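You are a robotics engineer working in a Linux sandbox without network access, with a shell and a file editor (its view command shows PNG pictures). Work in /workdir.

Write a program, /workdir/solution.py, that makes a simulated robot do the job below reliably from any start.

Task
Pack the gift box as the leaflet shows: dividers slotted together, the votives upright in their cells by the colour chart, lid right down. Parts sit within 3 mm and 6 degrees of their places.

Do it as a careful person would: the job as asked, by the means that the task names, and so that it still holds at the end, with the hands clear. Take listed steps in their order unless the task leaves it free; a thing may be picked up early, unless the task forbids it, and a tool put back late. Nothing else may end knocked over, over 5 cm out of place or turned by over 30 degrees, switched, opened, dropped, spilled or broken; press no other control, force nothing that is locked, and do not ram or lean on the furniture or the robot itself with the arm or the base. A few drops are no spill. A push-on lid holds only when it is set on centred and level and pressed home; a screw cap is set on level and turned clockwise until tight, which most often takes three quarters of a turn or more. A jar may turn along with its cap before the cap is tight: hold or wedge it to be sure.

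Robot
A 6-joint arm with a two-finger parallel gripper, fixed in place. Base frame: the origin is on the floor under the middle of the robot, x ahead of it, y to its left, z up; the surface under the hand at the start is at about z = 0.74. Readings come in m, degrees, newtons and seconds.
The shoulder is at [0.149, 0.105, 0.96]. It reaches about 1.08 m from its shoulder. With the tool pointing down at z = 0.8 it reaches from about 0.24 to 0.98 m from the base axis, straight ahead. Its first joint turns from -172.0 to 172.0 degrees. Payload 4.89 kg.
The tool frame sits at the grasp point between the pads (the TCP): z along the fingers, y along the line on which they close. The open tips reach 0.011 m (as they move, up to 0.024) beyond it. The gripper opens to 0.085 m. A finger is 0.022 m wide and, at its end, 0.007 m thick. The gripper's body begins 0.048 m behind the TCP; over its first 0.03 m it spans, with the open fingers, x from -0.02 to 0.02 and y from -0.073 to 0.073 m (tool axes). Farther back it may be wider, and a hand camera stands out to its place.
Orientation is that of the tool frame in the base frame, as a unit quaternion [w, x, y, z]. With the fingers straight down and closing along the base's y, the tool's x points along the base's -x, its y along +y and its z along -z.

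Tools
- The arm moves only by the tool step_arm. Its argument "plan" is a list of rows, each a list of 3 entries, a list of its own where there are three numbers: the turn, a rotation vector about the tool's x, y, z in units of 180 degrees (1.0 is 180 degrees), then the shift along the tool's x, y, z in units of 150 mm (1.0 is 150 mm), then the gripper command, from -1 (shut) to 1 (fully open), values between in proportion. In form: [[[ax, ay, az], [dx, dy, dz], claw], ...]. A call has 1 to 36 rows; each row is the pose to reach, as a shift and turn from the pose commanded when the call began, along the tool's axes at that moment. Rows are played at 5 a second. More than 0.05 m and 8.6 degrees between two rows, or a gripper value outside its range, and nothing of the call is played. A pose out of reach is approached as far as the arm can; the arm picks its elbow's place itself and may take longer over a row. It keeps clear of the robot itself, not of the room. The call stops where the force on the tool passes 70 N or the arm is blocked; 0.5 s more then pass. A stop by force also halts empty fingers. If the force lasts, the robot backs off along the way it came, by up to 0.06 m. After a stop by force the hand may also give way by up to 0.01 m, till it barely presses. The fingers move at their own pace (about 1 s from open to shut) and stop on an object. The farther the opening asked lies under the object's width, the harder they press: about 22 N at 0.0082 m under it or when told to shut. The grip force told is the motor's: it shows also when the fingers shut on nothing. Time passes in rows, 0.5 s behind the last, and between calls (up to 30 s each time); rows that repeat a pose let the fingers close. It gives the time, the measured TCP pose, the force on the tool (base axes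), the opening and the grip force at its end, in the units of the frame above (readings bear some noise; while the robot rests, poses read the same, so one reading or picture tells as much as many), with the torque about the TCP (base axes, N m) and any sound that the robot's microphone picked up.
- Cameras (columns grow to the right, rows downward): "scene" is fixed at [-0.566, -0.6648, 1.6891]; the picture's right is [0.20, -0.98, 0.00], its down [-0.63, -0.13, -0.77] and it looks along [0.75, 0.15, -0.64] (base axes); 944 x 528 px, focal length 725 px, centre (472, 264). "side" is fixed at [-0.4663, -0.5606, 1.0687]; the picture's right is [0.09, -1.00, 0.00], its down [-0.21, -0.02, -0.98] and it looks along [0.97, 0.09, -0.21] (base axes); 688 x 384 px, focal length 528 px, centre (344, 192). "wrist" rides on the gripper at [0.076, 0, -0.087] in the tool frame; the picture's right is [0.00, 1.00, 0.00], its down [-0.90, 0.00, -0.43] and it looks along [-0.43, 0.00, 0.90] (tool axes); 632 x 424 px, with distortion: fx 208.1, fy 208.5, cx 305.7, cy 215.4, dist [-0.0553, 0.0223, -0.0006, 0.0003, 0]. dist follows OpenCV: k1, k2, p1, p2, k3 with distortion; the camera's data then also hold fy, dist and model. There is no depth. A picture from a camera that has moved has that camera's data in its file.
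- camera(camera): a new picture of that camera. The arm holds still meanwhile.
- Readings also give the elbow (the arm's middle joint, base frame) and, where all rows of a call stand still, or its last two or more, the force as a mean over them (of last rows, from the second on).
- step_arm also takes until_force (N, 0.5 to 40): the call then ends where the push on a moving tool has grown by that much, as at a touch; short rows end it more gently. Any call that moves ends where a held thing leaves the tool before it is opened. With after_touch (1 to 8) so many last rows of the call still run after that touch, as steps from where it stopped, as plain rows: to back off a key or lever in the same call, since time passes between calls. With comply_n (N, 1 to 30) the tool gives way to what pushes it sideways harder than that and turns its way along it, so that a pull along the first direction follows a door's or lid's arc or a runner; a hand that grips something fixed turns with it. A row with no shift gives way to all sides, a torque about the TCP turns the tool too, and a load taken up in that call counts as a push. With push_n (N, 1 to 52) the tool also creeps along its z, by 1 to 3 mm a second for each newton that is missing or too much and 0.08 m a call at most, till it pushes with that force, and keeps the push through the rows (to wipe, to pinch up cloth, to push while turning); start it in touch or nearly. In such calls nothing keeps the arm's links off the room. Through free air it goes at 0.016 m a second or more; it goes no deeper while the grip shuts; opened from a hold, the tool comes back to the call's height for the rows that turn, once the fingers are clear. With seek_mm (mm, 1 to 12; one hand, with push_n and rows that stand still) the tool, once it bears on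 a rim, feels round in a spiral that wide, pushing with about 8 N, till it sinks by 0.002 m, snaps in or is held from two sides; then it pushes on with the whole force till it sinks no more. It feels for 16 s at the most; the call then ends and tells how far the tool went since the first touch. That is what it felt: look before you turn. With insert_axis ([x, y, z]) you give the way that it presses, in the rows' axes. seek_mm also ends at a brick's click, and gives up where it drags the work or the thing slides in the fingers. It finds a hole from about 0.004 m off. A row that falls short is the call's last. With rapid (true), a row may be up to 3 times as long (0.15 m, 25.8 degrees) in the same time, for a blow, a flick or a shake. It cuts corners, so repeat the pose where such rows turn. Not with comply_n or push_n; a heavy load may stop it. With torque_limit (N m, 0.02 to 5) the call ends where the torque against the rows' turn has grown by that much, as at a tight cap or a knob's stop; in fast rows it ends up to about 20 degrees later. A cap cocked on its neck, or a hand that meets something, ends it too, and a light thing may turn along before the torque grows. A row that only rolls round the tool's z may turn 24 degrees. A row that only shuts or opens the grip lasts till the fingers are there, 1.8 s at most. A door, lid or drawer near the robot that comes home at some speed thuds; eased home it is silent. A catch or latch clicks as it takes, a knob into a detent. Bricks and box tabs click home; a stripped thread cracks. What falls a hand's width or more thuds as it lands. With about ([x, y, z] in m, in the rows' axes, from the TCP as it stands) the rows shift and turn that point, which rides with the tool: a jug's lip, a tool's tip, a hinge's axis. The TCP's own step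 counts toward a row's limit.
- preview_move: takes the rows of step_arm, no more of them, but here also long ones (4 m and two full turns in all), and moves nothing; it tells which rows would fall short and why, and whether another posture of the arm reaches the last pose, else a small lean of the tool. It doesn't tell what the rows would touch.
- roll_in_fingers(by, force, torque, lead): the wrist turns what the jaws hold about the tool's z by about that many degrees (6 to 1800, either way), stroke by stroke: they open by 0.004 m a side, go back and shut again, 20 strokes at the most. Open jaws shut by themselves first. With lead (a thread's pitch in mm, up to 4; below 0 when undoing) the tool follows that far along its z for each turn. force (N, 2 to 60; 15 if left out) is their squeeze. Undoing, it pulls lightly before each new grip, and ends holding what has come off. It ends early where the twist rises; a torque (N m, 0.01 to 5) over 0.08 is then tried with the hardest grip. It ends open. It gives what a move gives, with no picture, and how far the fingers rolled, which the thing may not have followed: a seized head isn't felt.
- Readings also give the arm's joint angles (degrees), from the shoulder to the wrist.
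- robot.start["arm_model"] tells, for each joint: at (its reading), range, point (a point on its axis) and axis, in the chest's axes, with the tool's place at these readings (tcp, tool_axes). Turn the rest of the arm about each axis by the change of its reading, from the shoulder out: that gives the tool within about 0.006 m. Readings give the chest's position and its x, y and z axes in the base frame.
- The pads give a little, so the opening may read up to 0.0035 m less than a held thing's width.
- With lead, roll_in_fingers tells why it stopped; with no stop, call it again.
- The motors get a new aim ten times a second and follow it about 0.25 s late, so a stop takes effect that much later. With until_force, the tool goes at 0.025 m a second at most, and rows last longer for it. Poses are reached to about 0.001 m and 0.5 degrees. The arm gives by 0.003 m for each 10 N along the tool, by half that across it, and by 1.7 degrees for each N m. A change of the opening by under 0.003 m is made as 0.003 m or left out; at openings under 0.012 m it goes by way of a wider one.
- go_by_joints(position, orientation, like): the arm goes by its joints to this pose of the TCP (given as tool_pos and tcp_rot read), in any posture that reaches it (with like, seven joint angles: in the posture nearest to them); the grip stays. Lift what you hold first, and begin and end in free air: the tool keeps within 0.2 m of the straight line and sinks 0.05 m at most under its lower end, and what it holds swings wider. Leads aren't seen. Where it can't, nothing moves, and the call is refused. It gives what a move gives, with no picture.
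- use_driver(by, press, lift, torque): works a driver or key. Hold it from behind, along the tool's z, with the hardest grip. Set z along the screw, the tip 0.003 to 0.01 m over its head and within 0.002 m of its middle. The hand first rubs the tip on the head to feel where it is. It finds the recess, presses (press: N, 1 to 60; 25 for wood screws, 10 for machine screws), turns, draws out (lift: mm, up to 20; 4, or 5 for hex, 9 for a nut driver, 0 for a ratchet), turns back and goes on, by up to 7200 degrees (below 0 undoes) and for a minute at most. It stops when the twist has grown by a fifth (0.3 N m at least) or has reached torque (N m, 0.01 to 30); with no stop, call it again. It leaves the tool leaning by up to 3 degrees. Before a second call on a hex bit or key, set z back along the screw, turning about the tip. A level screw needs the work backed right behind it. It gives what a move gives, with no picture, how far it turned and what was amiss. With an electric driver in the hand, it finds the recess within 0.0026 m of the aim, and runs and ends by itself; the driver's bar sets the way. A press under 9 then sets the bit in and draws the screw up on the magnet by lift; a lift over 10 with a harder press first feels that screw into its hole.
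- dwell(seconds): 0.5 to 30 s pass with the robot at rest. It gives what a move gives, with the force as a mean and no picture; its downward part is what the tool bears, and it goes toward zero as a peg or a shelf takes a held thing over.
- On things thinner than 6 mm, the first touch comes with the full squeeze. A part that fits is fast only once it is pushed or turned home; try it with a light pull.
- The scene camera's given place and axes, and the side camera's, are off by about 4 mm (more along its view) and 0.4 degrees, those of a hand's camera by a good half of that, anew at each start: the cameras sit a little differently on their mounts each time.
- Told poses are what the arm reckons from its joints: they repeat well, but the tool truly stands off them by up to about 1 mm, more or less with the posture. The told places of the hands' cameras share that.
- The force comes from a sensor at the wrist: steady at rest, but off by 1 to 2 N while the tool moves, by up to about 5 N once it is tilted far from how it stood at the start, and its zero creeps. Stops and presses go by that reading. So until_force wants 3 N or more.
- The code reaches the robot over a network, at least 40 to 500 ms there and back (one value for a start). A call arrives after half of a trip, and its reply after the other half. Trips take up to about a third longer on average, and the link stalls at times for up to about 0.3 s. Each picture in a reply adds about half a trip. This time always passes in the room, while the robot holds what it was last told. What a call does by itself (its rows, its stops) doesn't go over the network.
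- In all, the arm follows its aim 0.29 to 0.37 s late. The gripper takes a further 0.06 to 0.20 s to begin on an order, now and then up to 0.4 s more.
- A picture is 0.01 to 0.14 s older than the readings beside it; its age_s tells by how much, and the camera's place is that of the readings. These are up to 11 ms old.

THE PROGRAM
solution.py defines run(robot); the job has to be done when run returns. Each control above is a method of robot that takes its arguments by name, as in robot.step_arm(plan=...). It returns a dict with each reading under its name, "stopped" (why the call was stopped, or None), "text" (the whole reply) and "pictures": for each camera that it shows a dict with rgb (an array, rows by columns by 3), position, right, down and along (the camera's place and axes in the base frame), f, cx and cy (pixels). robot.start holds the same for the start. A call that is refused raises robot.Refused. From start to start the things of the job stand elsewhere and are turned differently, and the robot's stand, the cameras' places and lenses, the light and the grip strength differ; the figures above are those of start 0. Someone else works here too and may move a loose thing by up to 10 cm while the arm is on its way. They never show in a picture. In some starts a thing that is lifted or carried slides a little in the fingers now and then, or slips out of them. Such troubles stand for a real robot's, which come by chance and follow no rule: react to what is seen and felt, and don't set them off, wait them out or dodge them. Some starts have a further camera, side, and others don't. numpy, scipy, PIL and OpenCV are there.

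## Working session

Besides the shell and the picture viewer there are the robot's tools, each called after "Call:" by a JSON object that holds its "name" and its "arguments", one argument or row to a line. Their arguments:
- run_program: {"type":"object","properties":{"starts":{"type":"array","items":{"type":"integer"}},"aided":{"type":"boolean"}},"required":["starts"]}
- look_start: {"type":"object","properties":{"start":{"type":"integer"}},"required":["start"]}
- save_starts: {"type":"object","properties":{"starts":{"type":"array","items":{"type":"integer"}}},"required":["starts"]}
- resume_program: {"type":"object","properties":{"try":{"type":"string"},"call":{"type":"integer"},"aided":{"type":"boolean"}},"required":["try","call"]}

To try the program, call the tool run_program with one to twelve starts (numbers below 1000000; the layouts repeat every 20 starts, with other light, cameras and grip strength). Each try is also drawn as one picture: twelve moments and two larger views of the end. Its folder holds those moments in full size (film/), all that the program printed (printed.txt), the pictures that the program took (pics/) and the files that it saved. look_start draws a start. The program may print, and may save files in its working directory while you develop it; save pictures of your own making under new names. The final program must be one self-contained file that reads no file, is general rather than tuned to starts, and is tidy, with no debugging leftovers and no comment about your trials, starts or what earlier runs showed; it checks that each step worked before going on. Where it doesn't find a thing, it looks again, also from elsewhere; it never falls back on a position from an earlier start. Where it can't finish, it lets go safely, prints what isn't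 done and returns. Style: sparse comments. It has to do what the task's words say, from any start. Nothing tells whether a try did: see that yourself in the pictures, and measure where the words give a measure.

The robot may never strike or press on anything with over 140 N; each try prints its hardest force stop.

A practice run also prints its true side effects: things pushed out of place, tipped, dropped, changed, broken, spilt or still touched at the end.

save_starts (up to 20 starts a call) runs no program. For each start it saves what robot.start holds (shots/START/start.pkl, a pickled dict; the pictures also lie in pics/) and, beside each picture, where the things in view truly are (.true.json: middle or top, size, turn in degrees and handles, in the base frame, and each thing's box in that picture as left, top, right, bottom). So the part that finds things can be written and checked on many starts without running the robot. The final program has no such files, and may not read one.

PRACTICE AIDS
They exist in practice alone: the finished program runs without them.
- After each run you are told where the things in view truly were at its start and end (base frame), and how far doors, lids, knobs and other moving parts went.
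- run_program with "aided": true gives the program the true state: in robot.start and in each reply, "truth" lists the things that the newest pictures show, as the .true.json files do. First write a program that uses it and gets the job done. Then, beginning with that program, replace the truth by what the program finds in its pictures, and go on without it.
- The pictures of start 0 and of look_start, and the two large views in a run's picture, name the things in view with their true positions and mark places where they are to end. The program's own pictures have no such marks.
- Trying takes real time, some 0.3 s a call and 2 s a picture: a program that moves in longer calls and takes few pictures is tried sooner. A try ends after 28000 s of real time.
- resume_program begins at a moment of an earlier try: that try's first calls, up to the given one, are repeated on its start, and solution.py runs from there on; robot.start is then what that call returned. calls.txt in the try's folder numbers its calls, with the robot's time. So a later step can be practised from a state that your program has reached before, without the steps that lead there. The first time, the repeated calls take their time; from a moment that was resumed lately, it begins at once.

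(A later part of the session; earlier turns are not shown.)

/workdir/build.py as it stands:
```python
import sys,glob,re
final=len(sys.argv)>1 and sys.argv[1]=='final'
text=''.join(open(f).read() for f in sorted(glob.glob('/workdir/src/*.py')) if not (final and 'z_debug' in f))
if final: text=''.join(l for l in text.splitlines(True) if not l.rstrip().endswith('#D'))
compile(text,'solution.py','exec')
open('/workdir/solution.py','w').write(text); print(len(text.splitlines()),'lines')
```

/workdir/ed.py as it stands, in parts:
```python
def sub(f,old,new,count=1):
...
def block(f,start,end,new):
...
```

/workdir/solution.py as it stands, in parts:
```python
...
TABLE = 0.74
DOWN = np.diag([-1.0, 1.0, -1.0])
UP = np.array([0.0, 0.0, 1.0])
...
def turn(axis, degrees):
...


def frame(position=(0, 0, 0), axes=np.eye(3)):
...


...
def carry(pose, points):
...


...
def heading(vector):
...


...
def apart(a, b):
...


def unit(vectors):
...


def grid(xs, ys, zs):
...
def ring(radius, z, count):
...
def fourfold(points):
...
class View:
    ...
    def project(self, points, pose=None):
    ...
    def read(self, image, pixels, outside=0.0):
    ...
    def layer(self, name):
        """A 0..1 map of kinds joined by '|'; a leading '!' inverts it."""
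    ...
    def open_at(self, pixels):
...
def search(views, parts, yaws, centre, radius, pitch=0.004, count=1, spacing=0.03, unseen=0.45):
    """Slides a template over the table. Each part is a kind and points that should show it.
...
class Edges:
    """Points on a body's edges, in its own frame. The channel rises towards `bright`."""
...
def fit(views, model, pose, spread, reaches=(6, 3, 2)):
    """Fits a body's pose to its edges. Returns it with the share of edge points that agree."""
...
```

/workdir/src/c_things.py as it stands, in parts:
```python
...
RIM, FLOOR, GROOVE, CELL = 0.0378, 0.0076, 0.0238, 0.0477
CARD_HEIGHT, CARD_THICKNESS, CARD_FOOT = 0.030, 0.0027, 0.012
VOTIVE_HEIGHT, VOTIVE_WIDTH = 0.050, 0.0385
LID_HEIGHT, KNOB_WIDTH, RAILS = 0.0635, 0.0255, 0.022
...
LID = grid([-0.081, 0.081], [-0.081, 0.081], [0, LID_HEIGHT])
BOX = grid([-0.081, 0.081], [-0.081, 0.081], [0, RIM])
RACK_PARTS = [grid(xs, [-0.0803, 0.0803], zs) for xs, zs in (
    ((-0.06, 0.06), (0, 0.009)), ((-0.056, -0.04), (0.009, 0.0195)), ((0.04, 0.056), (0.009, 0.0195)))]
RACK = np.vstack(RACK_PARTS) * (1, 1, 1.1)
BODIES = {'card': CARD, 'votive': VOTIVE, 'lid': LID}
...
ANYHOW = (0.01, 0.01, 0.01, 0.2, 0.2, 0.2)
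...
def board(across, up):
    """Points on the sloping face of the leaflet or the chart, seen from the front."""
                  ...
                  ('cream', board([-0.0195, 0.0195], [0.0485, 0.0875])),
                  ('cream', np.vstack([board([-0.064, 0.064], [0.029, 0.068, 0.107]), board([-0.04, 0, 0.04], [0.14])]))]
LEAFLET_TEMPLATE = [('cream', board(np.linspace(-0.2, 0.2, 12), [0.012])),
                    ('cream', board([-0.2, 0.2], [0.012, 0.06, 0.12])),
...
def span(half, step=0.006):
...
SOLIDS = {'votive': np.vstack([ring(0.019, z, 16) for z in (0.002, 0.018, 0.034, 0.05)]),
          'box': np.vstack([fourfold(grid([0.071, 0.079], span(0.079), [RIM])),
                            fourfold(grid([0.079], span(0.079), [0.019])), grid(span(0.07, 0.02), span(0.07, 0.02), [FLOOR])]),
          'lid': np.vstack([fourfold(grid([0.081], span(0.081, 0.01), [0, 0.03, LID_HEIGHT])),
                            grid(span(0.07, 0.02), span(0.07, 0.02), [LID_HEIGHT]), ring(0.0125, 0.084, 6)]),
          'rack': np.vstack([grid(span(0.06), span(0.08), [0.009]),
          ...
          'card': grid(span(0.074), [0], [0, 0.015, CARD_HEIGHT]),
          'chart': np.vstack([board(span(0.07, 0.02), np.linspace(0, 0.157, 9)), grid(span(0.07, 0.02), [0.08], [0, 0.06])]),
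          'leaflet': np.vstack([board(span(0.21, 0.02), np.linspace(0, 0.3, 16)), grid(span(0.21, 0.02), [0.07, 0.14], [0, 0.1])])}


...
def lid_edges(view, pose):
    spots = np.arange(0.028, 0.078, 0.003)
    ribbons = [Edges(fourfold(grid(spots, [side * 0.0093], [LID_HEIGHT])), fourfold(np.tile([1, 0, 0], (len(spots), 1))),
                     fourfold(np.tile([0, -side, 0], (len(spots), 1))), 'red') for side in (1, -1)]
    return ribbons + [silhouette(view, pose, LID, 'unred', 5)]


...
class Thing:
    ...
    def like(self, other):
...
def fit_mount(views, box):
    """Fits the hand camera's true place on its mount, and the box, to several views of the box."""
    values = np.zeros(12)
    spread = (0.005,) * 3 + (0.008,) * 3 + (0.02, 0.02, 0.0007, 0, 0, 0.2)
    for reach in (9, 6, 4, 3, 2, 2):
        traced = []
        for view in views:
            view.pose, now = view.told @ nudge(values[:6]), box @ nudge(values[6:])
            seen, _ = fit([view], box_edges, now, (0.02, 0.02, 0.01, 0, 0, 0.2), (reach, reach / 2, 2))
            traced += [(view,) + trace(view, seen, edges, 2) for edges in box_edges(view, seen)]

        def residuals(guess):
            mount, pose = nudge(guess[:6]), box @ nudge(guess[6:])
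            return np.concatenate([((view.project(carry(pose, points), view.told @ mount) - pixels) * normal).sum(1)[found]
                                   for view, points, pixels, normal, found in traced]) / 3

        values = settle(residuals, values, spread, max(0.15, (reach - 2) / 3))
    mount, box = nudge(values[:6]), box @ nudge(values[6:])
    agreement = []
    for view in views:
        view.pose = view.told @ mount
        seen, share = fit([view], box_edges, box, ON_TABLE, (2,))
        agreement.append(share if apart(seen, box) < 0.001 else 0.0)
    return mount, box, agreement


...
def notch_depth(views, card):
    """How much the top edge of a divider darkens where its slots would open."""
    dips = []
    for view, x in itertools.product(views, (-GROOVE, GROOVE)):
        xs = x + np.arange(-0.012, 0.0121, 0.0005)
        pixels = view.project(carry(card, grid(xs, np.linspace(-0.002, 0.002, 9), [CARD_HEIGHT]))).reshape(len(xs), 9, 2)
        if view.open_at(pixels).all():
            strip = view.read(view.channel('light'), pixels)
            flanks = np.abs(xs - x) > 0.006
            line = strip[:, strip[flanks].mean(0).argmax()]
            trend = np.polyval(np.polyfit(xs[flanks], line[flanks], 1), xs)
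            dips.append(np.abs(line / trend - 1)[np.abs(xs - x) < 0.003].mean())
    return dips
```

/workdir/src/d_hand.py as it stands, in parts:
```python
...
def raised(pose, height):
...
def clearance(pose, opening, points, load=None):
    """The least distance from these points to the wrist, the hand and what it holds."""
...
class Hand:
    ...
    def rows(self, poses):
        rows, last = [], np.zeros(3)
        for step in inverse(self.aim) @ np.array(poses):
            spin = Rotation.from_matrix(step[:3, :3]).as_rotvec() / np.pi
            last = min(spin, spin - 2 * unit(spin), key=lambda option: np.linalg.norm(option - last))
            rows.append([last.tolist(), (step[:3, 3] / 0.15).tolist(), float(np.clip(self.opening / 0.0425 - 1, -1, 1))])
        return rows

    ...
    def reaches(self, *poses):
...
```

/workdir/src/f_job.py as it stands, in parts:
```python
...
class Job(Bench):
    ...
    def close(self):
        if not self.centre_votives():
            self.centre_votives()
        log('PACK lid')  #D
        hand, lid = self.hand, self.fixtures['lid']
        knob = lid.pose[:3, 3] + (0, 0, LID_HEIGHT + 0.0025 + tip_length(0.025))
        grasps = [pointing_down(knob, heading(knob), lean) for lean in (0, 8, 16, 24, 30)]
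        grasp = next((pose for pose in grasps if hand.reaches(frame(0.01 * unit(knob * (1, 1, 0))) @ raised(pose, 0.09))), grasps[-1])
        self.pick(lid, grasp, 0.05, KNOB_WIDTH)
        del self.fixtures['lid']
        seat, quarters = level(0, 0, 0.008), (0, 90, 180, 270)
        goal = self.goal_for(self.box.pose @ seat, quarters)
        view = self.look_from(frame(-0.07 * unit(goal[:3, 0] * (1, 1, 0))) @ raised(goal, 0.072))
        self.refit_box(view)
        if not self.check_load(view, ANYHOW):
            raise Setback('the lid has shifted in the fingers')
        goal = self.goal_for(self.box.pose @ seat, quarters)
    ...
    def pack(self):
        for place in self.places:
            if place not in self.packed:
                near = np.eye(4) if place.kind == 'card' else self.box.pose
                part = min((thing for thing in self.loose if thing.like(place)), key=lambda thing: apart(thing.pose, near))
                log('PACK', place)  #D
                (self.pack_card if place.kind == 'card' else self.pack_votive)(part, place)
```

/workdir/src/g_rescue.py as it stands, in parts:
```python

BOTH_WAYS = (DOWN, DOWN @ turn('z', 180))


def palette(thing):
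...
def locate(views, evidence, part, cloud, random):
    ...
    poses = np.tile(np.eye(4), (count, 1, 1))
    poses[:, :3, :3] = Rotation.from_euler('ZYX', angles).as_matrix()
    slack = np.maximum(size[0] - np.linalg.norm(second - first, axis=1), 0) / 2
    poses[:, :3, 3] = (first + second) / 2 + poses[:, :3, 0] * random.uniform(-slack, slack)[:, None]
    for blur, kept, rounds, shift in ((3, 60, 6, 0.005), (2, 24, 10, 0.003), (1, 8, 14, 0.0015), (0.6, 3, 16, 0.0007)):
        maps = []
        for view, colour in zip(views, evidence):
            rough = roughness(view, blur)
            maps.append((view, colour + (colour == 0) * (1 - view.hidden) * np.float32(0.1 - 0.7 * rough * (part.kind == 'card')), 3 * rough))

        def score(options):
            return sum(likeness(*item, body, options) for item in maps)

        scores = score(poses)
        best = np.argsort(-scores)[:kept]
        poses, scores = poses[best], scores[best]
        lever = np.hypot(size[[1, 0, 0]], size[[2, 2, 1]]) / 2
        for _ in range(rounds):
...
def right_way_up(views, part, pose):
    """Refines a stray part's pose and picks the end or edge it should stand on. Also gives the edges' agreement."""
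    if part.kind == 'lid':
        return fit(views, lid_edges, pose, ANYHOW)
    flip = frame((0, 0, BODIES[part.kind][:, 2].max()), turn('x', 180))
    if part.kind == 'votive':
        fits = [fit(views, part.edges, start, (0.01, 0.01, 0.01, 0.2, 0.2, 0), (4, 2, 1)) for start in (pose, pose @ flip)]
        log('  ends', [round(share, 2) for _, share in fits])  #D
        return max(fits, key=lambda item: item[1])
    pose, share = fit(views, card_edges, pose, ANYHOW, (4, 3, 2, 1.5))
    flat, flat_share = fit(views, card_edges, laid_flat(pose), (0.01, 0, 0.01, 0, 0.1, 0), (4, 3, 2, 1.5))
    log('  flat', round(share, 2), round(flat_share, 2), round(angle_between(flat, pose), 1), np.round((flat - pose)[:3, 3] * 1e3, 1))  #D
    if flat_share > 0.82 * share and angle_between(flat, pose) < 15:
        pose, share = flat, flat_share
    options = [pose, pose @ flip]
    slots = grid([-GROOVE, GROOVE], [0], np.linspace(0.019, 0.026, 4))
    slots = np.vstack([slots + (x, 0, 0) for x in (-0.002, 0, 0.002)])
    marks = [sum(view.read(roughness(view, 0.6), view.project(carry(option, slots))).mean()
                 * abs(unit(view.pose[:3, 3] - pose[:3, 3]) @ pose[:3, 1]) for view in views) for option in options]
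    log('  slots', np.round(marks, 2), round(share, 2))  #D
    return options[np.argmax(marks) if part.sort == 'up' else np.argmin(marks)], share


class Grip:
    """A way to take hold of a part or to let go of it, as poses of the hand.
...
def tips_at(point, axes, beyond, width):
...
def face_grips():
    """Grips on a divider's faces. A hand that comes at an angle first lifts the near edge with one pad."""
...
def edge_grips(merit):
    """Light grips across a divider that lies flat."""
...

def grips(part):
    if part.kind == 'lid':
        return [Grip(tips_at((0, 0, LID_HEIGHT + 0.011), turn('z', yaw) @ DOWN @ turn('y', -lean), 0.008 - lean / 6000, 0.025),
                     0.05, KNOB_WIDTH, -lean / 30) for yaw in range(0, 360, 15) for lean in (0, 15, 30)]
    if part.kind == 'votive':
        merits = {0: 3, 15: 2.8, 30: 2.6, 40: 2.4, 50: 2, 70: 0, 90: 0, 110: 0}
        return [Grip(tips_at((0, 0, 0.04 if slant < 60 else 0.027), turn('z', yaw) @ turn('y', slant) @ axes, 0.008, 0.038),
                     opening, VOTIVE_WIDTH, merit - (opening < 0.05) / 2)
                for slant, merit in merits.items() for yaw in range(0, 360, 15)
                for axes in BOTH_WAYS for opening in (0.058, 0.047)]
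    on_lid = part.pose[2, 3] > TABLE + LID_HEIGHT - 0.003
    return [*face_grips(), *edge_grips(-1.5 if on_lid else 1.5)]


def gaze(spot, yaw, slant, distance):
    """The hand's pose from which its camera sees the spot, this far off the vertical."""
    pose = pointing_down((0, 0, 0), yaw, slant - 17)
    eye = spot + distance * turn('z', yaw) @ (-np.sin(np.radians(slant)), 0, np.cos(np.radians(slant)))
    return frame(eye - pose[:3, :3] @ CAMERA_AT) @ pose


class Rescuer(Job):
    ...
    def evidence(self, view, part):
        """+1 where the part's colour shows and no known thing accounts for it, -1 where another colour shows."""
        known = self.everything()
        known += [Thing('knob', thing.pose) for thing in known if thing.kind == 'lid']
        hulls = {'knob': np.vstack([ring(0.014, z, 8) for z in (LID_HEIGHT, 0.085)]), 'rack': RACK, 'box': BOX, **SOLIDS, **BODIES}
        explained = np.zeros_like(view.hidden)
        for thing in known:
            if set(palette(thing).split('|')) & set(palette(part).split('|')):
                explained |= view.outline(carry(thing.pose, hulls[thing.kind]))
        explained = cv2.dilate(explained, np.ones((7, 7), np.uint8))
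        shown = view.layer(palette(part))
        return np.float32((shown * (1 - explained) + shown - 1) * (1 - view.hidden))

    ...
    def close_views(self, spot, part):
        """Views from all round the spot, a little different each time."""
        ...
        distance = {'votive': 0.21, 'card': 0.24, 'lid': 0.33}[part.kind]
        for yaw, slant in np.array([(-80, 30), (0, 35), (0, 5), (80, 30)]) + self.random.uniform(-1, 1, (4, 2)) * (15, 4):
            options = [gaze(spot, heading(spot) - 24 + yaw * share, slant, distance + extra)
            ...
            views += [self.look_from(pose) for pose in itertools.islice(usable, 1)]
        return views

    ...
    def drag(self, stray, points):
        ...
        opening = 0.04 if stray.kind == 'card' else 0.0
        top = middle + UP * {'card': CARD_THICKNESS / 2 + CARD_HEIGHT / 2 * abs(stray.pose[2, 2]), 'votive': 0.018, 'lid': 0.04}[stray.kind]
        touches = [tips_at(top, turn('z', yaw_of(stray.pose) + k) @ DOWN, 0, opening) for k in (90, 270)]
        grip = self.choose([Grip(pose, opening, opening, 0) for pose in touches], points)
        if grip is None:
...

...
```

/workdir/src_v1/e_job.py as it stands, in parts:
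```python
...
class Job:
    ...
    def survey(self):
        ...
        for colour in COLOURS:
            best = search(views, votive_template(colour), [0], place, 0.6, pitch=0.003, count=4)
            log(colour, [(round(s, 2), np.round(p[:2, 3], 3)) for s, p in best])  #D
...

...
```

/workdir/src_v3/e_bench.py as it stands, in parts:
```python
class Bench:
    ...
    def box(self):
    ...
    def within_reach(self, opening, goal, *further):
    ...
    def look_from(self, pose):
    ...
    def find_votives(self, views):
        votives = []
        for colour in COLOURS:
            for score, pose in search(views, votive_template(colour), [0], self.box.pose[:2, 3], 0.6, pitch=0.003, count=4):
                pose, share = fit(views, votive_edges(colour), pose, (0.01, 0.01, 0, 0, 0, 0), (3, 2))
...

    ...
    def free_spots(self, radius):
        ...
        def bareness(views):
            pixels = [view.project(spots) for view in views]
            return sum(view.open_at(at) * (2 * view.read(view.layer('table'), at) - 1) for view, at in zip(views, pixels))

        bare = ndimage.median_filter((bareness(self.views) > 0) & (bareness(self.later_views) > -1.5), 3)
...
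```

```bash
cd /workdir && cat > /tmp/e.py <<'E'
from ed import *
sub('c_things.py',"""                  ('cream', np.vstack([board([-0.064, 0.064], [0.029, 0.068, 0.107]), board([-0.04, 0, 0.04], [0.14])]))]""",
"""                  ('cream', np.vstack([board([-0.064, 0.064], [0.029, 0.068, 0.107]),
                                       board([-0.04, 0, 0.04], [0.14])]))]""")
sub('c_things.py',"""fourfold(grid([0.079], span(0.079), [0.019])), grid(span(0.07, 0.02), span(0.07, 0.02), [FLOOR])]),""",
"""fourfold(grid([0.079], span(0.079), [0.019])),
                            grid(span(0.07, 0.02), span(0.07, 0.02), [FLOOR])]),""")
sub('c_things.py',"""np.linspace(0, 0.157, 9)), grid(""","""np.linspace(0, 0.157, 9)),
                              grid(""")
sub('c_things.py',"""np.linspace(0, 0.3, 16)), grid(""","""np.linspace(0, 0.3, 16)),
                                grid(""")
block('c_things.py',"    ribbons = [Edges(","    return ribbons","""    along = fourfold(np.tile([1, 0, 0], (len(spots), 1)))
    ribbons = [Edges(fourfold(grid(spots, [side * 0.0093], [LID_HEIGHT])), along, side * np.cross(along, UP), 'red')
               for side in (1, -1)]
""")
block('c_things.py',"            return np.concatenate([((view.project(carry(pose, points), view.told","        values = settle","""            return np.concatenate([
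                ((view.project(carry(pose, points), view.told @ mount) - pixels) * normal).sum(1)[found]
                for view, points, pixels, normal, found in traced]) / 3

""")
sub('c_things.py',"""        pixels = view.project(carry(card, grid(xs, np.linspace(-0.002, 0.002, 9), [CARD_HEIGHT]))).reshape(len(xs), 9, 2)
""","""        top = grid(xs, np.linspace(-0.002, 0.002, 9), [CARD_HEIGHT])
        pixels = view.project(carry(card, top)).reshape(len(xs), 9, 2)
""")
sub('d_hand.py',"        rows, last = [], np.zeros(3)\n","        rows, last, claw = [], np.zeros(3), float(np.clip(self.opening / 0.0425 - 1, -1, 1))\n")
sub('d_hand.py',"(step[:3, 3] / 0.15).tolist(), float(np.clip(self.opening / 0.0425 - 1, -1, 1))])","(step[:3, 3] / 0.15).tolist(), claw])")
sub('e_bench.py',"        votives = []\n","        votives, place = [], self.box.pose[:2, 3]\n")
sub('e_bench.py',"[0], self.box.pose[:2, 3], 0.6, pitch=0.003, count=4)","[0], place, 0.6, pitch=0.003, count=4)")
sub('e_bench.py',"""            pixels = [view.project(spots) for view in views]
            return sum(view.open_at(at) * (2 * view.read(view.layer('table'), at) - 1) for view, at in zip(views, pixels))
""","""            seen = [(view, view.project(spots)) for view in views]
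            return sum(view.open_at(at) * (2 * view.read(view.layer('table'), at) - 1) for view, at in seen)
""")
sub('f_job.py',"""        grasp = next((pose for pose in grasps if hand.reaches(frame(0.01 * unit(knob * (1, 1, 0))) @ raised(pose, 0.09))), grasps[-1])
""","""        margin = frame(0.01 * unit(knob * (1, 1, 0)) + 0.09 * UP)
        grasp = next((pose for pose in grasps if hand.reaches(margin @ pose)), grasps[-1])
""")
sub('f_job.py',"""                part = min((thing for thing in self.loose if thing.like(place)), key=lambda thing: apart(thing.pose, near))
""","""                part = min(filter(place.like, self.loose), key=lambda thing: apart(thing.pose, near))
""")
sub('g_rescue.py',"""            maps.append((view, colour + (colour == 0) * (1 - view.hidden) * np.float32(0.1 - 0.7 * rough * (part.kind == 'card')), 3 * rough))
""","""            doubtful = (colour == 0) * (1 - view.hidden)
            maps.append((view, colour + doubtful * np.float32(0.1 - 0.7 * rough * (part.kind == 'card')), 3 * rough))
""")
sub('g_rescue.py',"""        fits = [fit(views, part.edges, start, (0.01, 0.01, 0.01, 0.2, 0.2, 0), (4, 2, 1)) for start in (pose, pose @ flip)]
""","""        fits = [fit(views, part.edges, start, ANYHOW[:5] + (0,), (4, 2, 1)) for start in (pose, pose @ flip)]
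""")
block('g_rescue.py','def grips(part):','def gaze(','''def knob_grips():
    for yaw, lean in itertools.product(range(0, 360, 15), (0, 15, 30)):
        axes = turn('z', yaw) @ DOWN @ turn('y', -lean)
        yield Grip(tips_at((0, 0, LID_HEIGHT + 0.011), axes, 0.008 - lean / 6000, 0.025), 0.05, KNOB_WIDTH, -lean / 30)


def votive_grips():
    """Grips across a votive, best from its top end, so that it can be stood up."""
    merits = {0: 3, 15: 2.8, 30: 2.6, 40: 2.4, 50: 2, 70: 0, 90: 0, 110: 0}
    for slant, yaw, axes, opening in itertools.product(merits, range(0, 360, 15), BOTH_WAYS, (0.058, 0.047)):
        hold = tips_at((0, 0, 0.04 if slant < 60 else 0.027), turn('z', yaw) @ turn('y', slant) @ axes, 0.008, 0.038)
        yield Grip(hold, opening, VOTIVE_WIDTH, merits[slant] - (opening < 0.05) / 2)


def grips(part):
    if part.kind != 'card':
        return knob_grips() if part.kind == 'lid' else votive_grips()
    on_lid = part.pose[2, 3] > TABLE + LID_HEIGHT - 0.003
    return [*face_grips(), *edge_grips(-1.5 if on_lid else 1.5)]


''')
sub('g_rescue.py',"""        hulls = {'knob': np.vstack([ring(0.014, z, 8) for z in (LID_HEIGHT, 0.085)]), 'rack': RACK, 'box': BOX, **SOLIDS, **BODIES}
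""","")
sub('g_rescue.py',"hulls[thing.kind]","HULLS[thing.kind]")
sub('g_rescue.py',"BOTH_WAYS = (DOWN, DOWN @ turn('z', 180))\n","BOTH_WAYS = (DOWN, DOWN @ turn('z', 180))\nHULLS = {**SOLIDS, **BODIES, 'knob': np.vstack([ring(0.014, z, 8) for z in (LID_HEIGHT, 0.085)])}\n")
sub('c_things.py',"BOX = grid([-0.081, 0.081], [-0.081, 0.081], [0, RIM])\n","")
block('g_rescue.py',"        for yaw, slant in np.array(","        return views",'''        stations = np.array([(-80, 30), (0, 35), (0, 5), (80, 30)]) + self.random.uniform(-1, 1, (4, 2)) * (15, 4)
        for yaw, slant in stations:
            options = [gaze(spot, heading(spot) - 24 + yaw * share, slant, distance + extra)
                       for share in (1, 0.7, 0.4) for extra in (0, 0.05)]
            for pose in options:
                if clearance(pose, 0.085, points) > 0.02 and self.within_reach(0.085, pose):
                    views.append(self.look_from(pose))
                    break
''')
sub('g_rescue.py',"""        top = middle + UP * {'card': CARD_THICKNESS / 2 + CARD_HEIGHT / 2 * abs(stray.pose[2, 2]), 'votive': 0.018, 'lid': 0.04}[stray.kind]
""","""        card_top = (CARD_THICKNESS + CARD_HEIGHT * abs(stray.pose[2, 2])) / 2
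        top = middle + UP * {'card': card_top, 'votive': 0.018, 'lid': 0.04}[stray.kind]
""")
E
PYTHONPATH=. python3 /tmp/e.py && python3 build.py final && awk 'length>120 {print FILENAME":"FNR": "length}' solution.py
cat > lint.py <<'E'
import ast,re,collections
src=open('/workdir/solution.py').read(); tree=ast.parse(src)
words=collections.Counter(re.findall(r'\w+',src))
for n in ast.walk(tree):
    if isinstance(n,(ast.FunctionDef,ast.ClassDef)) and words[n.name]<2 and not n.name.startswith('__'): print('unused def',n.name)
    if isinstance(n,ast.FunctionDef):
        st={x.id for x in ast.walk(n) if isinstance(x,ast.Name) and isinstance(x.ctx,ast.Store)}|{a.arg for a in n.args.args}
        ld={x.id for x in ast.walk(n) if isinstance(x,ast.Name) and isinstance(x.ctx,ast.Load)}
        if st-ld-{'_','self'}: print('unused local',n.name,st-ld-{'_','self'})
for n in tree.body:
    if isinstance(n,ast.Assign):
        for x in ast.walk(n):
            if isinstance(x,ast.Name) and isinstance(x.ctx,ast.Store) and x.id.isupper() and words[x.id]<2: print('unused const',x.id)
    if isinstance(n,(ast.Import,ast.ImportFrom)):
        for a in n.names:
            if words[(a.asname or a.name)]<2: print('unused import',a.name)
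import builtins,importlib.util
spec=importlib.util.spec_from_file_location('s','/workdir/solution.py'); m=importlib.util.module_from_spec(spec); spec.loader.exec_module(m)
allst={x.id for x in ast.walk(tree) if isinstance(x,ast.Name) and isinstance(x.ctx,ast.Store)}|{x.arg for x in ast.walk(tree) if isinstance(x,ast.arg)}|{x.name for x in ast.walk(tree) if isinstance(x,(ast.FunctionDef,ast.ExceptHandler))}
print('undefined',{x.id for x in ast.walk(tree) if isinstance(x,ast.Name) and x.id not in allst and not hasattr(m,x.id) and not hasattr(builtins,x.id)})
print('dev words',[w for w in ('DEV','DEBUG','log','truth','pickle','open','dump') if re.search(r'(?<![.\w])'+w+r'\b *[(\[.]',src)])
E
python3 lint.py
```

```text
1628 lines
unused def run
undefined set()
dev words ['log', 'open']
```

```bash
cd /workdir && echo '{}' > dev.json && python3 build.py
```

```text
1809 lines
```

Call:
{"name": "run_program", "arguments": {
  "starts": [73,74,75,76,77,78,79,80,81,82,83,84],
  "aided": true
}}

```text
start 73: the program ran to its end; ended at 455 s after 268 calls; force stops 0; side effects: none; picture: runs/033_start73/film.png
truly, at the start (base frame, m): gift box middle [0.506, -0.323, 0.76], turned -130.0 degrees; card divider middle [0.541, -0.09, 0.767], turned -127.0 degrees; card divider middle [0.574, -0.113, 0.767], turned -127.0 degrees; card divider middle [0.606, -0.137, 0.767], turned -127.0 degrees; card divider middle [0.638, -0.161, 0.767], turned -127.0 degrees; votive middle [0.289, -0.312, 0.768], turned -142.0 degrees; votive middle [0.35, -0.411, 0.768], turned -57.0 degrees; votive middle [0.42, -0.451, 0.768], turned -28.0 degrees; votive middle [0.261, -0.45, 0.768], turned 41.0 degrees; votive middle [0.354, -0.499, 0.768], turned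 122.0 degrees; votive middle [0.472, -0.611, 0.768], turned -178.0 degrees; votive middle [0.224, -0.518, 0.768], turned -139.0 degrees; votive middle [0.225, -0.676, 0.768], turned -145.0 degrees; votive middle [0.351, -0.623, 0.768], turned -134.0 degrees; gift lid middle [0.883, -0.037, 0.782], turned -77.0 degrees; divider rack middle [0.59, -0.125, 0.751], turned -127.0 degrees
truly, at the end (base frame, m): gift box middle [0.506, -0.322, 0.76], turned -129.0 degrees; card divider middle [0.525, -0.338, 0.763], turned 51.0 degrees; card divider middle [0.488, -0.307, 0.763], turned 51.0 degrees; card divider middle [0.492, -0.341, 0.763], turned 141.0 degrees; card divider middle [0.522, -0.304, 0.763], turned 141.0 degrees; votive middle [0.5, -0.255, 0.776], turned -82.0 degrees; votive middle [0.507, -0.322, 0.776], turned -87.0 degrees; votive middle [0.514, -0.39, 0.776], turned -58.0 degrees; votive middle [0.476, -0.36, 0.776], turned 26.0 degrees; votive middle [0.574, -0.316, 0.776], turned 107.0 degrees; votive middle [0.47, -0.293, 0.776], turned 171.0 degrees; votive middle [0.537, -0.286, 0.776], turned -140.0 degrees; votive middle [0.439, -0.33, 0.776], turned -142.0 degrees; votive middle [0.544, -0.353, 0.776], turned -149.0 degrees; gift lid middle [0.507, -0.322, 0.79], turned -129.0 degrees; leaflet middle [0.718, -0.446, 0.873], turned -144.0 degrees
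The box is packed and its lid is down.

start 74: the program ran to its end; ended at 529 s after 262 calls; force stops 0; side effects: none; picture: runs/033_start74/film.png
truly, at the start (base frame, m): gift box middle [0.361, -0.398, 0.76], turned 72.0 degrees; card divider middle [0.489, -0.224, 0.767], turned -106.0 degrees; card divider middle [0.527, -0.236, 0.767], turned -106.0 degrees; card divider middle [0.566, -0.247, 0.767], turned -106.0 degrees; card divider middle [0.604, -0.258, 0.767], turned -106.0 degrees; votive middle [0.168, -0.424, 0.768], turned 56.0 degrees; votive middle [0.226, -0.488, 0.768], turned 29.0 degrees; votive middle [0.298, -0.637, 0.768], turned -129.0 degrees; votive middle [0.093, -0.545, 0.768], turned 21.0 degrees; votive middle [0.286, -0.543, 0.768], turned 137.0 degrees; votive middle [0.216, -0.577, 0.768], turned 65.0 degrees; votive middle [0.089, -0.676, 0.768], turned -96.0 degrees; votive middle [0.161, -0.656, 0.768], turned -53.0 degrees; votive middle [0.192, -0.746, 0.768], turned -73.0 degrees; gift lid middle [0.756, -0.073, 0.782], turned -167.0 degrees; divider rack middle [0.547, -0.241, 0.751], turned -106.0 degrees
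truly, at the end (base frame, m): gift box middle [0.36, -0.399, 0.76], turned 71.0 degrees; card divider middle [0.383, -0.407, 0.763], turned -109.0 degrees; card divider middle [0.337, -0.391, 0.763], turned -109.0 degrees; card divider middle [0.352, -0.422, 0.763], turned -19.0 degrees; card divider middle [0.368, -0.376, 0.763], turned -19.0 degrees; votive middle [0.36, -0.399, 0.776], turned 71.0 degrees; votive middle [0.389, -0.46, 0.776], turned 45.0 degrees; votive middle [0.33, -0.339, 0.776], turned -114.0 degrees; votive middle [0.315, -0.384, 0.776], turned 51.0 degrees; votive middle [0.42, -0.369, 0.776], turned 152.0 degrees; votive middle [0.344, -0.445, 0.776], turned 80.0 degrees; votive middle [0.374, -0.354, 0.776], turned -66.0 degrees; votive middle [0.404, -0.413, 0.776], turned -23.0 degrees; votive middle [0.299, -0.43, 0.776], turned -42.0 degrees; gift lid middle [0.36, -0.399, 0.79], turned 161.0 degrees; divider rack middle [0.546, -0.241, 0.751], turned -106.0 degrees
The box is packed and its lid is down.

start 75: the program ran to its end; ended at 427 s after 264 calls; force stops 0; side effects: none; picture: runs/033_start75/film.png
truly, at the start (base frame, m): gift box middle [0.54, -0.31, 0.76], turned 138.0 degrees; card divider middle [0.637, -0.11, 0.767], turned -154.0 degrees; card divider middle [0.654, -0.146, 0.767], turned -154.0 degrees; card divider middle [0.672, -0.181, 0.767], turned -154.0 degrees; card divider middle [0.69, -0.217, 0.767], turned -154.0 degrees; votive middle [0.42, -0.412, 0.768], turned -72.0 degrees; votive middle [0.458, -0.485, 0.768], turned -42.0 degrees; votive middle [0.516, -0.62, 0.768], turned 55.0 degrees; votive middle [0.318, -0.397, 0.768], turned 44.0 degrees; votive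 middle [0.284, -0.489, 0.768], turned 97.0 degrees; votive middle [0.427, -0.546, 0.768], turned 16.0 degrees; votive middle [0.217, -0.451, 0.768], turned 159.0 degrees; votive middle [0.291, -0.603, 0.768], turned 157.0 degrees; votive middle [0.365, -0.642, 0.768], turned -97.0 degrees; gift lid middle [0.832, 0.014, 0.782], turned 167.0 degrees; divider rack middle [0.663, -0.164, 0.751], turned -154.0 degrees
truly, at the end (base frame, m): gift box middle [0.544, -0.31, 0.76], turned 138.0 degrees; card divider middle [0.562, -0.326, 0.763], turned 49.0 degrees; card divider middle [0.526, -0.295, 0.763], turned -132.0 degrees; card divider middle [0.528, -0.328, 0.763], turned 138.0 degrees; card divider middle [0.56, -0.292, 0.763], turned 138.0 degrees; votive middle [0.549, -0.378, 0.776], turned -102.0 degrees; votive middle [0.545, -0.31, 0.776], turned -54.0 degrees; votive middle [0.54, -0.244, 0.776], turned 116.0 degrees; votive middle [0.612, -0.307, 0.776], turned 104.0 degrees; votive middle [0.509, -0.279, 0.776], turned 172.0 degrees; votive middle [0.513, -0.347, 0.776], turned 2.0 degrees; votive middle [0.58, -0.342, 0.776], turned 145.0 degrees; votive middle [0.478, -0.315, 0.776], turned 142.0 degrees; votive middle [0.576, -0.274, 0.776], turned -22.0 degrees; gift lid middle [0.545, -0.311, 0.79], turned 138.0 degrees; divider rack middle [0.663, -0.164, 0.751], turned -154.0 degrees
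The box is packed and its lid is down.

start 76: the program ran to its end; ended at 496 s after 261 calls; force stops 0; side effects: none; picture: runs/033_start76/film.png
truly, at the start (base frame, m): gift box middle [0.49, -0.306, 0.76], turned -141.0 degrees; card divider middle [0.544, -0.095, 0.767], turned -136.0 degrees; card divider middle [0.572, -0.124, 0.767], turned -136.0 degrees; card divider middle [0.6, -0.153, 0.767], turned -136.0 degrees; card divider middle [0.628, -0.181, 0.767], turned -136.0 degrees; votive middle [0.259, -0.385, 0.768], turned -12.0 degrees; votive middle [0.314, -0.447, 0.768], turned -16.0 degrees; votive middle [0.438, -0.445, 0.768], turned 54.0 degrees; votive middle [0.224, -0.549, 0.768], turned -127.0 degrees; votive middle [0.316, -0.552, 0.768], turned -87.0 degrees; votive middle [0.402, -0.574, 0.768], turned -60.0 degrees; votive middle [0.19, -0.413, 0.768], turned -150.0 degrees; votive middle [0.254, -0.602, 0.768], turned 49.0 degrees; votive middle [0.203, -0.673, 0.768], turned 165.0 degrees; gift lid middle [0.803, -0.017, 0.782], turned -99.0 degrees
truly, at the end (base frame, m): gift box middle [0.492, -0.307, 0.76], turned -142.0 degrees; card divider middle [0.507, -0.325, 0.763], turned -142.0 degrees; card divider middle [0.478, -0.288, 0.763], turned -142.0 degrees; card divider middle [0.474, -0.321, 0.763], turned 128.0 degrees; card divider middle [0.511, -0.291, 0.763], turned 128.0 degrees; votive middle [0.5, -0.24, 0.776], turned 48.0 degrees; votive middle [0.493, -0.307, 0.776], turned 44.0 degrees; votive middle [0.485, -0.372, 0.776], turned 129.0 degrees; votive middle [0.464, -0.269, 0.776], turned -59.0 degrees; votive middle [0.456, -0.335, 0.776], turned -27.0 degrees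; votive middle [0.56, -0.314, 0.776], turned 0.0 degrees; votive middle [0.523, -0.344, 0.776], turned -75.0 degrees; votive middle [0.529, -0.277, 0.776], turned 124.0 degrees; votive middle [0.427, -0.298, 0.776], turned -120.0 degrees; gift lid middle [0.492, -0.306, 0.79], turned -142.0 degrees; leaflet middle [0.678, -0.476, 0.873], turned -140.0 degrees
The box is packed and its lid is down.

start 77: the program ran to its end; ended at 462 s after 273 calls; force stops 0; side effects: none; picture: runs/033_start77/film.png
truly, at the start (base frame, m): gift box middle [0.533, -0.327, 0.76], turned 42.0 degrees; card divider middle [0.663, -0.113, 0.767], turned -153.0 degrees; card divider middle [0.682, -0.149, 0.767], turned -153.0 degrees; card divider middle [0.7, -0.184, 0.767], turned -153.0 degrees; card divider middle [0.719, -0.22, 0.767], turned -153.0 degrees; votive middle [0.339, -0.369, 0.768], turned -101.0 degrees; votive middle [0.448, -0.424, 0.768], turned 74.0 degrees; votive middle [0.586, -0.461, 0.768], turned -50.0 degrees; votive middle [0.284, -0.454, 0.768], turned 73.0 degrees; votive middle [0.393, -0.471, 0.768], turned 145.0 degrees; votive middle [0.464, -0.536, 0.768], turned -3.0 degrees; votive middle [0.215, -0.543, 0.768], turned -75.0 degrees; votive middle [0.297, -0.642, 0.768], turned -171.0 degrees; votive middle [0.402, -0.573, 0.768], turned -7.0 degrees; gift lid middle [0.908, -0.027, 0.782], turned -67.0 degrees
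truly, at the end (base frame, m): gift box middle [0.537, -0.329, 0.76], turned 42.0 degrees; card divider middle [0.553, -0.347, 0.763], turned -138.0 degrees; card divider middle [0.521, -0.311, 0.763], turned -138.0 degrees; card divider middle [0.519, -0.345, 0.763], turned 132.0 degrees; card divider middle [0.555, -0.312, 0.763], turned 132.0 degrees; votive middle [0.541, -0.261, 0.776], turned -42.0 degrees; votive middle [0.534, -0.396, 0.776], turned 74.0 degrees; votive middle [0.537, -0.33, 0.776], turned -6.0 degrees; votive middle [0.505, -0.294, 0.776], turned 132.0 degrees; votive middle [0.605, -0.333, 0.776], turned -154.0 degrees; votive middle [0.502, -0.361, 0.776], turned 57.0 degrees; votive middle [0.571, -0.297, 0.776], turned 1.0 degrees; votive middle [0.47, -0.325, 0.776], turned -96.0 degrees; votive middle [0.569, -0.365, 0.776], turned 53.0 degrees; gift lid middle [0.538, -0.329, 0.79], turned -138.0 degrees; divider rack middle [0.691, -0.167, 0.751], turned -153.0 degrees
Setback: the pink votive is not where it was.
The box is packed and its lid is down.

start 78: the program ran to its end; ended at 483 s after 292 calls; force stops 0; side effects: none; picture: runs/033_start78/film.png
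truly, at the start (base frame, m): gift box middle [0.592, -0.455, 0.76], turned -130.0 degrees; card divider middle [0.647, -0.208, 0.767], turned -135.0 degrees; card divider middle [0.675, -0.237, 0.767], turned -135.0 degrees; card divider middle [0.703, -0.265, 0.767], turned -135.0 degrees; card divider middle [0.732, -0.294, 0.767], turned -135.0 degrees; votive middle [0.377, -0.469, 0.768], turned -149.0 degrees; votive middle [0.441, -0.588, 0.768], turned -146.0 degrees; votive middle [0.484, -0.53, 0.768], turned 141.0 degrees; votive middle [0.302, -0.423, 0.768], turned 60.0 degrees; votive middle [0.317, -0.585, 0.768], turned -44.0 degrees; votive middle [0.491, -0.629, 0.768], turned -54.0 degrees; votive middle [0.192, -0.556, 0.768], turned 160.0 degrees; votive middle [0.248, -0.615, 0.768], turned 15.0 degrees; votive middle [0.298, -0.767, 0.768], turned -128.0 degrees; gift lid middle [0.936, -0.187, 0.782], turned -65.0 degrees
truly, at the end (base frame, m): gift box middle [0.591, -0.457, 0.76], turned -130.0 degrees; card divider middle [0.609, -0.472, 0.763], turned 50.0 degrees; card divider middle [0.572, -0.441, 0.763], turned 50.0 degrees; card divider middle [0.575, -0.475, 0.763], turned 140.0 degrees; card divider middle [0.606, -0.438, 0.763], turned 140.0 degrees; votive middle [0.584, -0.39, 0.776], turned -164.0 degrees; votive middle [0.59, -0.458, 0.776], turned -162.0 degrees; votive middle [0.596, -0.524, 0.776], turned 156.0 degrees; votive middle [0.561, -0.494, 0.776], turned 40.0 degrees; votive middle [0.554, -0.426, 0.776], turned -59.0 degrees; votive middle [0.657, -0.451, 0.776], turned -76.0 degrees; votive middle [0.621, -0.42, 0.776], turned 160.0 degrees; votive middle [0.627, -0.487, 0.776], turned 15.0 degrees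; votive middle [0.523, -0.463, 0.776], turned -128.0 degrees; gift lid middle [0.59, -0.457, 0.79], turned -129.0 degrees; leaflet middle [0.812, -0.6, 0.873], turned -129.0 degrees
Setback: the blue votive slipped out of the fingers.
Setback: the blue votive is not where it was.
The box is packed and its lid is down.

start 79: the program ran to its end; ended at 490 s after 266 calls; force stops 0; side effects: none; picture: runs/033_start79/film.png
truly, at the start (base frame, m): gift box middle [0.451, -0.384, 0.76], turned 137.0 degrees; card divider middle [0.487, -0.119, 0.767], turned -130.0 degrees; card divider middle [0.517, -0.145, 0.767], turned -130.0 degrees; card divider middle [0.548, -0.171, 0.767], turned -130.0 degrees; card divider middle [0.579, -0.196, 0.767], turned -130.0 degrees; votive middle [0.287, -0.442, 0.768], turned 37.0 degrees; votive middle [0.517, -0.525, 0.768], turned 40.0 degrees; votive middle [0.36, -0.532, 0.768], turned 99.0 degrees; votive middle [0.231, -0.47, 0.768], turned 53.0 degrees; votive middle [0.172, -0.514, 0.768], turned -10.0 degrees; votive middle [0.282, -0.582, 0.768], turned 73.0 degrees; votive middle [0.072, -0.531, 0.768], turned -32.0 degrees; votive middle [0.308, -0.679, 0.768], turned 64.0 degrees; votive middle [0.263, -0.745, 0.768], turned 90.0 degrees; gift lid middle [0.861, -0.112, 0.782], turned 154.0 degrees
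truly, at the end (base frame, m): gift box middle [0.452, -0.388, 0.76], turned 136.0 degrees; card divider middle [0.469, -0.404, 0.763], turned 46.0 degrees; card divider middle [0.435, -0.371, 0.763], turned 46.0 degrees; card divider middle [0.435, -0.405, 0.763], turned 137.0 degrees; card divider middle [0.469, -0.37, 0.763], turned 136.0 degrees; votive middle [0.45, -0.321, 0.776], turned 66.0 degrees; votive middle [0.453, -0.455, 0.776], turned 10.0 degrees; votive middle [0.452, -0.388, 0.776], turned 84.0 degrees; votive middle [0.519, -0.386, 0.776], turned 53.0 degrees; votive middle [0.417, -0.355, 0.776], turned -10.0 degrees; votive middle [0.419, -0.422, 0.776], turned 58.0 degrees; votive middle [0.384, -0.39, 0.776], turned -32.0 degrees; votive middle [0.486, -0.421, 0.776], turned 48.0 degrees; votive middle [0.484, -0.354, 0.776], turned 90.0 degrees; gift lid middle [0.452, -0.388, 0.79], turned 136.0 degrees; leaflet middle [0.662, -0.612, 0.873], turned -139.0 degrees
The box is packed and its lid is down.

start 80: the program ran to its end; ended at 453 s after 264 calls; force stops 0; side effects: none; picture: runs/033_start80/film.png
truly, at the start (base frame, m): gift box middle [0.46, -0.407, 0.76], turned -144.0 degrees; card divider middle [0.534, -0.214, 0.767], turned -118.0 degrees; card divider middle [0.569, -0.233, 0.767], turned -118.0 degrees; card divider middle [0.604, -0.252, 0.767], turned -118.0 degrees; card divider middle [0.64, -0.271, 0.767], turned -118.0 degrees; votive middle [0.305, -0.37, 0.768], turned -127.0 degrees; votive middle [0.328, -0.479, 0.768], turned 71.0 degrees; votive middle [0.443, -0.618, 0.768], turned 114.0 degrees; votive middle [0.244, -0.547, 0.768], turned 35.0 degrees; votive middle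 [0.316, -0.596, 0.768], turned 55.0 degrees; votive middle [0.271, -0.66, 0.768], turned -171.0 degrees; votive middle [0.165, -0.565, 0.768], turned 159.0 degrees; votive middle [0.207, -0.697, 0.768], turned 175.0 degrees; votive middle [0.327, -0.752, 0.768], turned 95.0 degrees; gift lid middle [0.841, -0.164, 0.782], turned 123.0 degrees; divider rack middle [0.587, -0.243, 0.751], turned -118.0 degrees
truly, at the end (base frame, m): gift box middle [0.46, -0.41, 0.76], turned -144.0 degrees; card divider middle [0.475, -0.43, 0.763], turned -144.0 degrees; card divider middle [0.446, -0.391, 0.763], turned 36.0 degrees; card divider middle [0.441, -0.425, 0.763], turned -54.0 degrees; card divider middle [0.48, -0.396, 0.763], turned -54.0 degrees; votive middle [0.46, -0.411, 0.776], turned -66.0 degrees; votive middle [0.45, -0.477, 0.776], turned 41.0 degrees; votive middle [0.471, -0.345, 0.776], turned 173.0 degrees; votive middle [0.422, -0.439, 0.776], turned 20.0 degrees; votive middle [0.527, -0.421, 0.776], turned 115.0 degrees; votive middle [0.432, -0.372, 0.776], turned -96.0 degrees; votive middle [0.488, -0.449, 0.776], turned 144.0 degrees; votive middle [0.394, -0.401, 0.776], turned 161.0 degrees; votive middle [0.498, -0.383, 0.776], turned 165.0 degrees; gift lid middle [0.461, -0.411, 0.79], turned 36.0 degrees; leaflet middle [0.719, -0.503, 0.873], turned -137.0 degrees
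The box is packed and its lid is down.

start 81: the program ran to its end; ended at 586 s after 328 calls; force stops 0; side effects: none; picture: runs/033_start81/film.png
truly, at the start (base frame, m): gift box middle [0.372, -0.367, 0.76], turned 72.0 degrees; card divider middle [0.516, -0.163, 0.767], turned -153.0 degrees; card divider middle [0.534, -0.199, 0.767], turned -153.0 degrees; card divider middle [0.553, -0.234, 0.767], turned -153.0 degrees; card divider middle [0.571, -0.27, 0.767], turned -153.0 degrees; votive middle [0.199, -0.425, 0.768], turned -139.0 degrees; votive middle [0.435, -0.526, 0.768], turned 1.0 degrees; votive middle [0.397, -0.609, 0.768], turned -118.0 degrees; votive middle [0.138, -0.523, 0.768], turned 17.0 degrees; votive middle [0.246, -0.557, 0.768], turned 148.0 degrees; votive middle [0.199, -0.613, 0.768], turned -98.0 degrees; votive middle [0.067, -0.745, 0.768], turned 64.0 degrees; votive middle [0.157, -0.703, 0.768], turned 175.0 degrees; votive middle [0.32, -0.764, 0.768], turned -25.0 degrees; gift lid middle [0.702, -0.037, 0.782], turned 86.0 degrees
truly, at the end (base frame, m): gift box middle [0.375, -0.369, 0.76], turned 73.0 degrees; card divider middle [0.398, -0.376, 0.763], turned 73.0 degrees; card divider middle [0.352, -0.362, 0.763], turned 73.0 degrees; card divider middle [0.368, -0.392, 0.763], turned 163.0 degrees; card divider middle [0.382, -0.346, 0.763], turned 163.0 degrees; votive middle [0.374, -0.368, 0.776], turned -124.0 degrees; votive middle [0.407, -0.429, 0.776], turned 1.0 degrees; votive middle [0.342, -0.311, 0.776], turned -118.0 degrees; votive middle [0.361, -0.415, 0.776], turned 47.0 degrees; votive middle [0.435, -0.338, 0.776], turned 163.0 degrees; votive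 middle [0.329, -0.356, 0.776], turned -83.0 degrees; votive middle [0.315, -0.402, 0.776], turned 94.0 degrees; votive middle [0.42, -0.383, 0.776], turned -155.0 degrees; votive middle [0.388, -0.324, 0.776], turned -10.0 degrees; gift lid middle [0.375, -0.37, 0.79], turned 73.0 degrees; divider rack middle [0.544, -0.216, 0.751], turned -153.0 degrees
Setback: the box is not where it was.
Setback: the box is not where it was.
Setback: the box is not where it was.
Setback: the box is not where it was.
Setback: the box is not where it was.
Setback: the box is not where it was.
Setback: the box is not where it was.
The box is packed and its lid is down.

start 82: the program ran to its end; ended at 524 s after 261 calls; force stops 0; side effects: none; picture: runs/033_start82/film.png
truly, at the start (base frame, m): gift box middle [0.518, -0.307, 0.76], turned -137.0 degrees; card divider middle [0.643, -0.144, 0.767], turned -147.0 degrees; card divider middle [0.665, -0.177, 0.767], turned -147.0 degrees; card divider middle [0.687, -0.211, 0.767], turned -147.0 degrees; card divider middle [0.709, -0.244, 0.767], turned -147.0 degrees; votive middle [0.398, -0.21, 0.768], turned 24.0 degrees; votive middle [0.399, -0.438, 0.768], turned 43.0 degrees; votive middle [0.472, -0.499, 0.768], turned 42.0 degrees; votive middle [0.331, -0.317, 0.768], turned -162.0 degrees; votive middle [0.308, -0.483, 0.768], turned 38.0 degrees; votive middle [0.352, -0.55, 0.768], turned -42.0 degrees; votive middle [0.189, -0.421, 0.768], turned -96.0 degrees; votive middle [0.258, -0.588, 0.768], turned -155.0 degrees; votive middle [0.378, -0.621, 0.768], turned 123.0 degrees; gift lid middle [0.856, -0.055, 0.782], turned -86.0 degrees
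truly, at the end (base frame, m): gift box middle [0.519, -0.308, 0.76], turned -138.0 degrees; card divider middle [0.535, -0.326, 0.763], turned -139.0 degrees; card divider middle [0.503, -0.29, 0.763], turned -139.0 degrees; card divider middle [0.501, -0.324, 0.763], turned 132.0 degrees; card divider middle [0.537, -0.292, 0.763], turned 132.0 degrees; votive middle [0.515, -0.375, 0.776], turned 54.0 degrees; votive middle [0.519, -0.307, 0.776], turned 102.0 degrees; votive middle [0.523, -0.24, 0.776], turned 102.0 degrees; votive middle [0.586, -0.311, 0.776], turned -117.0 degrees; votive middle [0.484, -0.339, 0.776], turned 98.0 degrees; votive middle [0.488, -0.273, 0.776], turned 18.0 degrees; votive middle [0.554, -0.275, 0.776], turned -20.0 degrees; votive middle [0.453, -0.304, 0.776], turned -79.0 degrees; votive middle [0.55, -0.343, 0.776], turned -177.0 degrees; gift lid middle [0.519, -0.307, 0.79], turned -139.0 degrees; leaflet middle [0.739, -0.449, 0.873], turned -133.0 degrees
The box is packed and its lid is down.

start 83: the program ran to its end; ended at 523 s after 265 calls; force stops 0; side effects: none; picture: runs/033_start83/film.png
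truly, at the start (base frame, m): gift box middle [0.452, -0.311, 0.76], turned -135.0 degrees; card divider middle [0.588, -0.192, 0.767], turned -138.0 degrees; card divider middle [0.614, -0.222, 0.767], turned -138.0 degrees; card divider middle [0.641, -0.251, 0.767], turned -138.0 degrees; card divider middle [0.667, -0.281, 0.767], turned -138.0 degrees; votive middle [0.223, -0.393, 0.768], turned 136.0 degrees; votive middle [0.35, -0.239, 0.768], turned 78.0 degrees; votive middle [0.449, -0.483, 0.768], turned -91.0 degrees; votive middle [0.189, -0.445, 0.768], turned -46.0 degrees; votive middle [0.344, -0.453, 0.768], turned -34.0 degrees; votive middle [0.286, -0.52, 0.768], turned -159.0 degrees; votive middle [0.158, -0.601, 0.768], turned 148.0 degrees; votive middle [0.115, -0.495, 0.768], turned 18.0 degrees; votive middle [0.233, -0.673, 0.768], turned 133.0 degrees; gift lid middle [0.775, -0.011, 0.782], turned 111.0 degrees; divider rack middle [0.627, -0.237, 0.751], turned -138.0 degrees
truly, at the end (base frame, m): gift box middle [0.45, -0.313, 0.76], turned -134.0 degrees; card divider middle [0.467, -0.33, 0.763], turned 46.0 degrees; card divider middle [0.433, -0.296, 0.763], turned 46.0 degrees; card divider middle [0.433, -0.33, 0.763], turned 136.0 degrees; card divider middle [0.467, -0.295, 0.763], turned 136.0 degrees; votive middle [0.449, -0.245, 0.776], turned -134.0 degrees; votive middle [0.45, -0.381, 0.776], turned 33.0 degrees; votive middle [0.45, -0.314, 0.776], turned -121.0 degrees; votive middle [0.416, -0.28, 0.776], turned -61.0 degrees; votive middle [0.517, -0.312, 0.776], turned 26.0 degrees; votive middle [0.417, -0.347, 0.776], turned -174.0 degrees; votive middle [0.483, -0.279, 0.776], turned -122.0 degrees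; votive middle [0.483, -0.346, 0.776], turned 18.0 degrees; votive middle [0.382, -0.314, 0.776], turned 133.0 degrees; gift lid middle [0.45, -0.313, 0.79], turned 46.0 degrees; divider rack middle [0.627, -0.236, 0.751], turned -139.0 degrees
The box is packed and its lid is down.

start 84: the program ran to its end; ended at 455 s after 262 calls; force stops 0; side effects: none; picture: runs/033_start84/film.png
truly, at the start (base frame, m): gift box middle [0.433, -0.297, 0.76], turned -125.0 degrees; card divider middle [0.514, -0.117, 0.767], turned -109.0 degrees; card divider middle [0.552, -0.13, 0.767], turned -109.0 degrees; card divider middle [0.589, -0.144, 0.767], turned -109.0 degrees; card divider middle [0.627, -0.157, 0.767], turned -109.0 degrees; votive middle [0.241, -0.399, 0.768], turned 104.0 degrees; votive middle [0.312, -0.42, 0.768], turned 49.0 degrees; votive middle [0.463, -0.462, 0.768], turned 144.0 degrees; votive middle [0.19, -0.479, 0.768], turned -88.0 degrees; votive middle [0.373, -0.516, 0.768], turned 71.0 degrees; votive middle [0.344, -0.588, 0.768], turned 110.0 degrees; votive middle [0.104, -0.514, 0.768], turned 29.0 degrees; votive middle [0.167, -0.597, 0.768], turned 142.0 degrees; votive middle [0.264, -0.568, 0.768], turned 53.0 degrees; gift lid middle [0.783, -0.022, 0.782], turned -78.0 degrees; divider rack middle [0.571, -0.137, 0.751], turned -109.0 degrees
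truly, at the end (base frame, m): gift box middle [0.436, -0.297, 0.76], turned -124.0 degrees; card divider middle [0.456, -0.31, 0.763], turned -124.0 degrees; card divider middle [0.416, -0.283, 0.763], turned -124.0 degrees; card divider middle [0.422, -0.317, 0.763], turned -34.0 degrees; card divider middle [0.449, -0.277, 0.763], turned -34.0 degrees; votive middle [0.423, -0.23, 0.776], turned 89.0 degrees; votive middle [0.436, -0.296, 0.776], turned 35.0 degrees; votive middle [0.449, -0.363, 0.776], turned 131.0 degrees; votive middle [0.396, -0.271, 0.776], turned -89.0 degrees; votive middle [0.503, -0.284, 0.776], turned 56.0 degrees; votive middle [0.409, -0.335, 0.776], turned 110.0 degrees; votive middle [0.462, -0.257, 0.776], turned 44.0 degrees; votive middle [0.369, -0.31, 0.776], turned 142.0 degrees; votive middle [0.476, -0.324, 0.776], turned 53.0 degrees; gift lid middle [0.436, -0.296, 0.79], turned -124.0 degrees; divider rack middle [0.571, -0.137, 0.751], turned -109.0 degrees
The box is packed and its lid is down.
```

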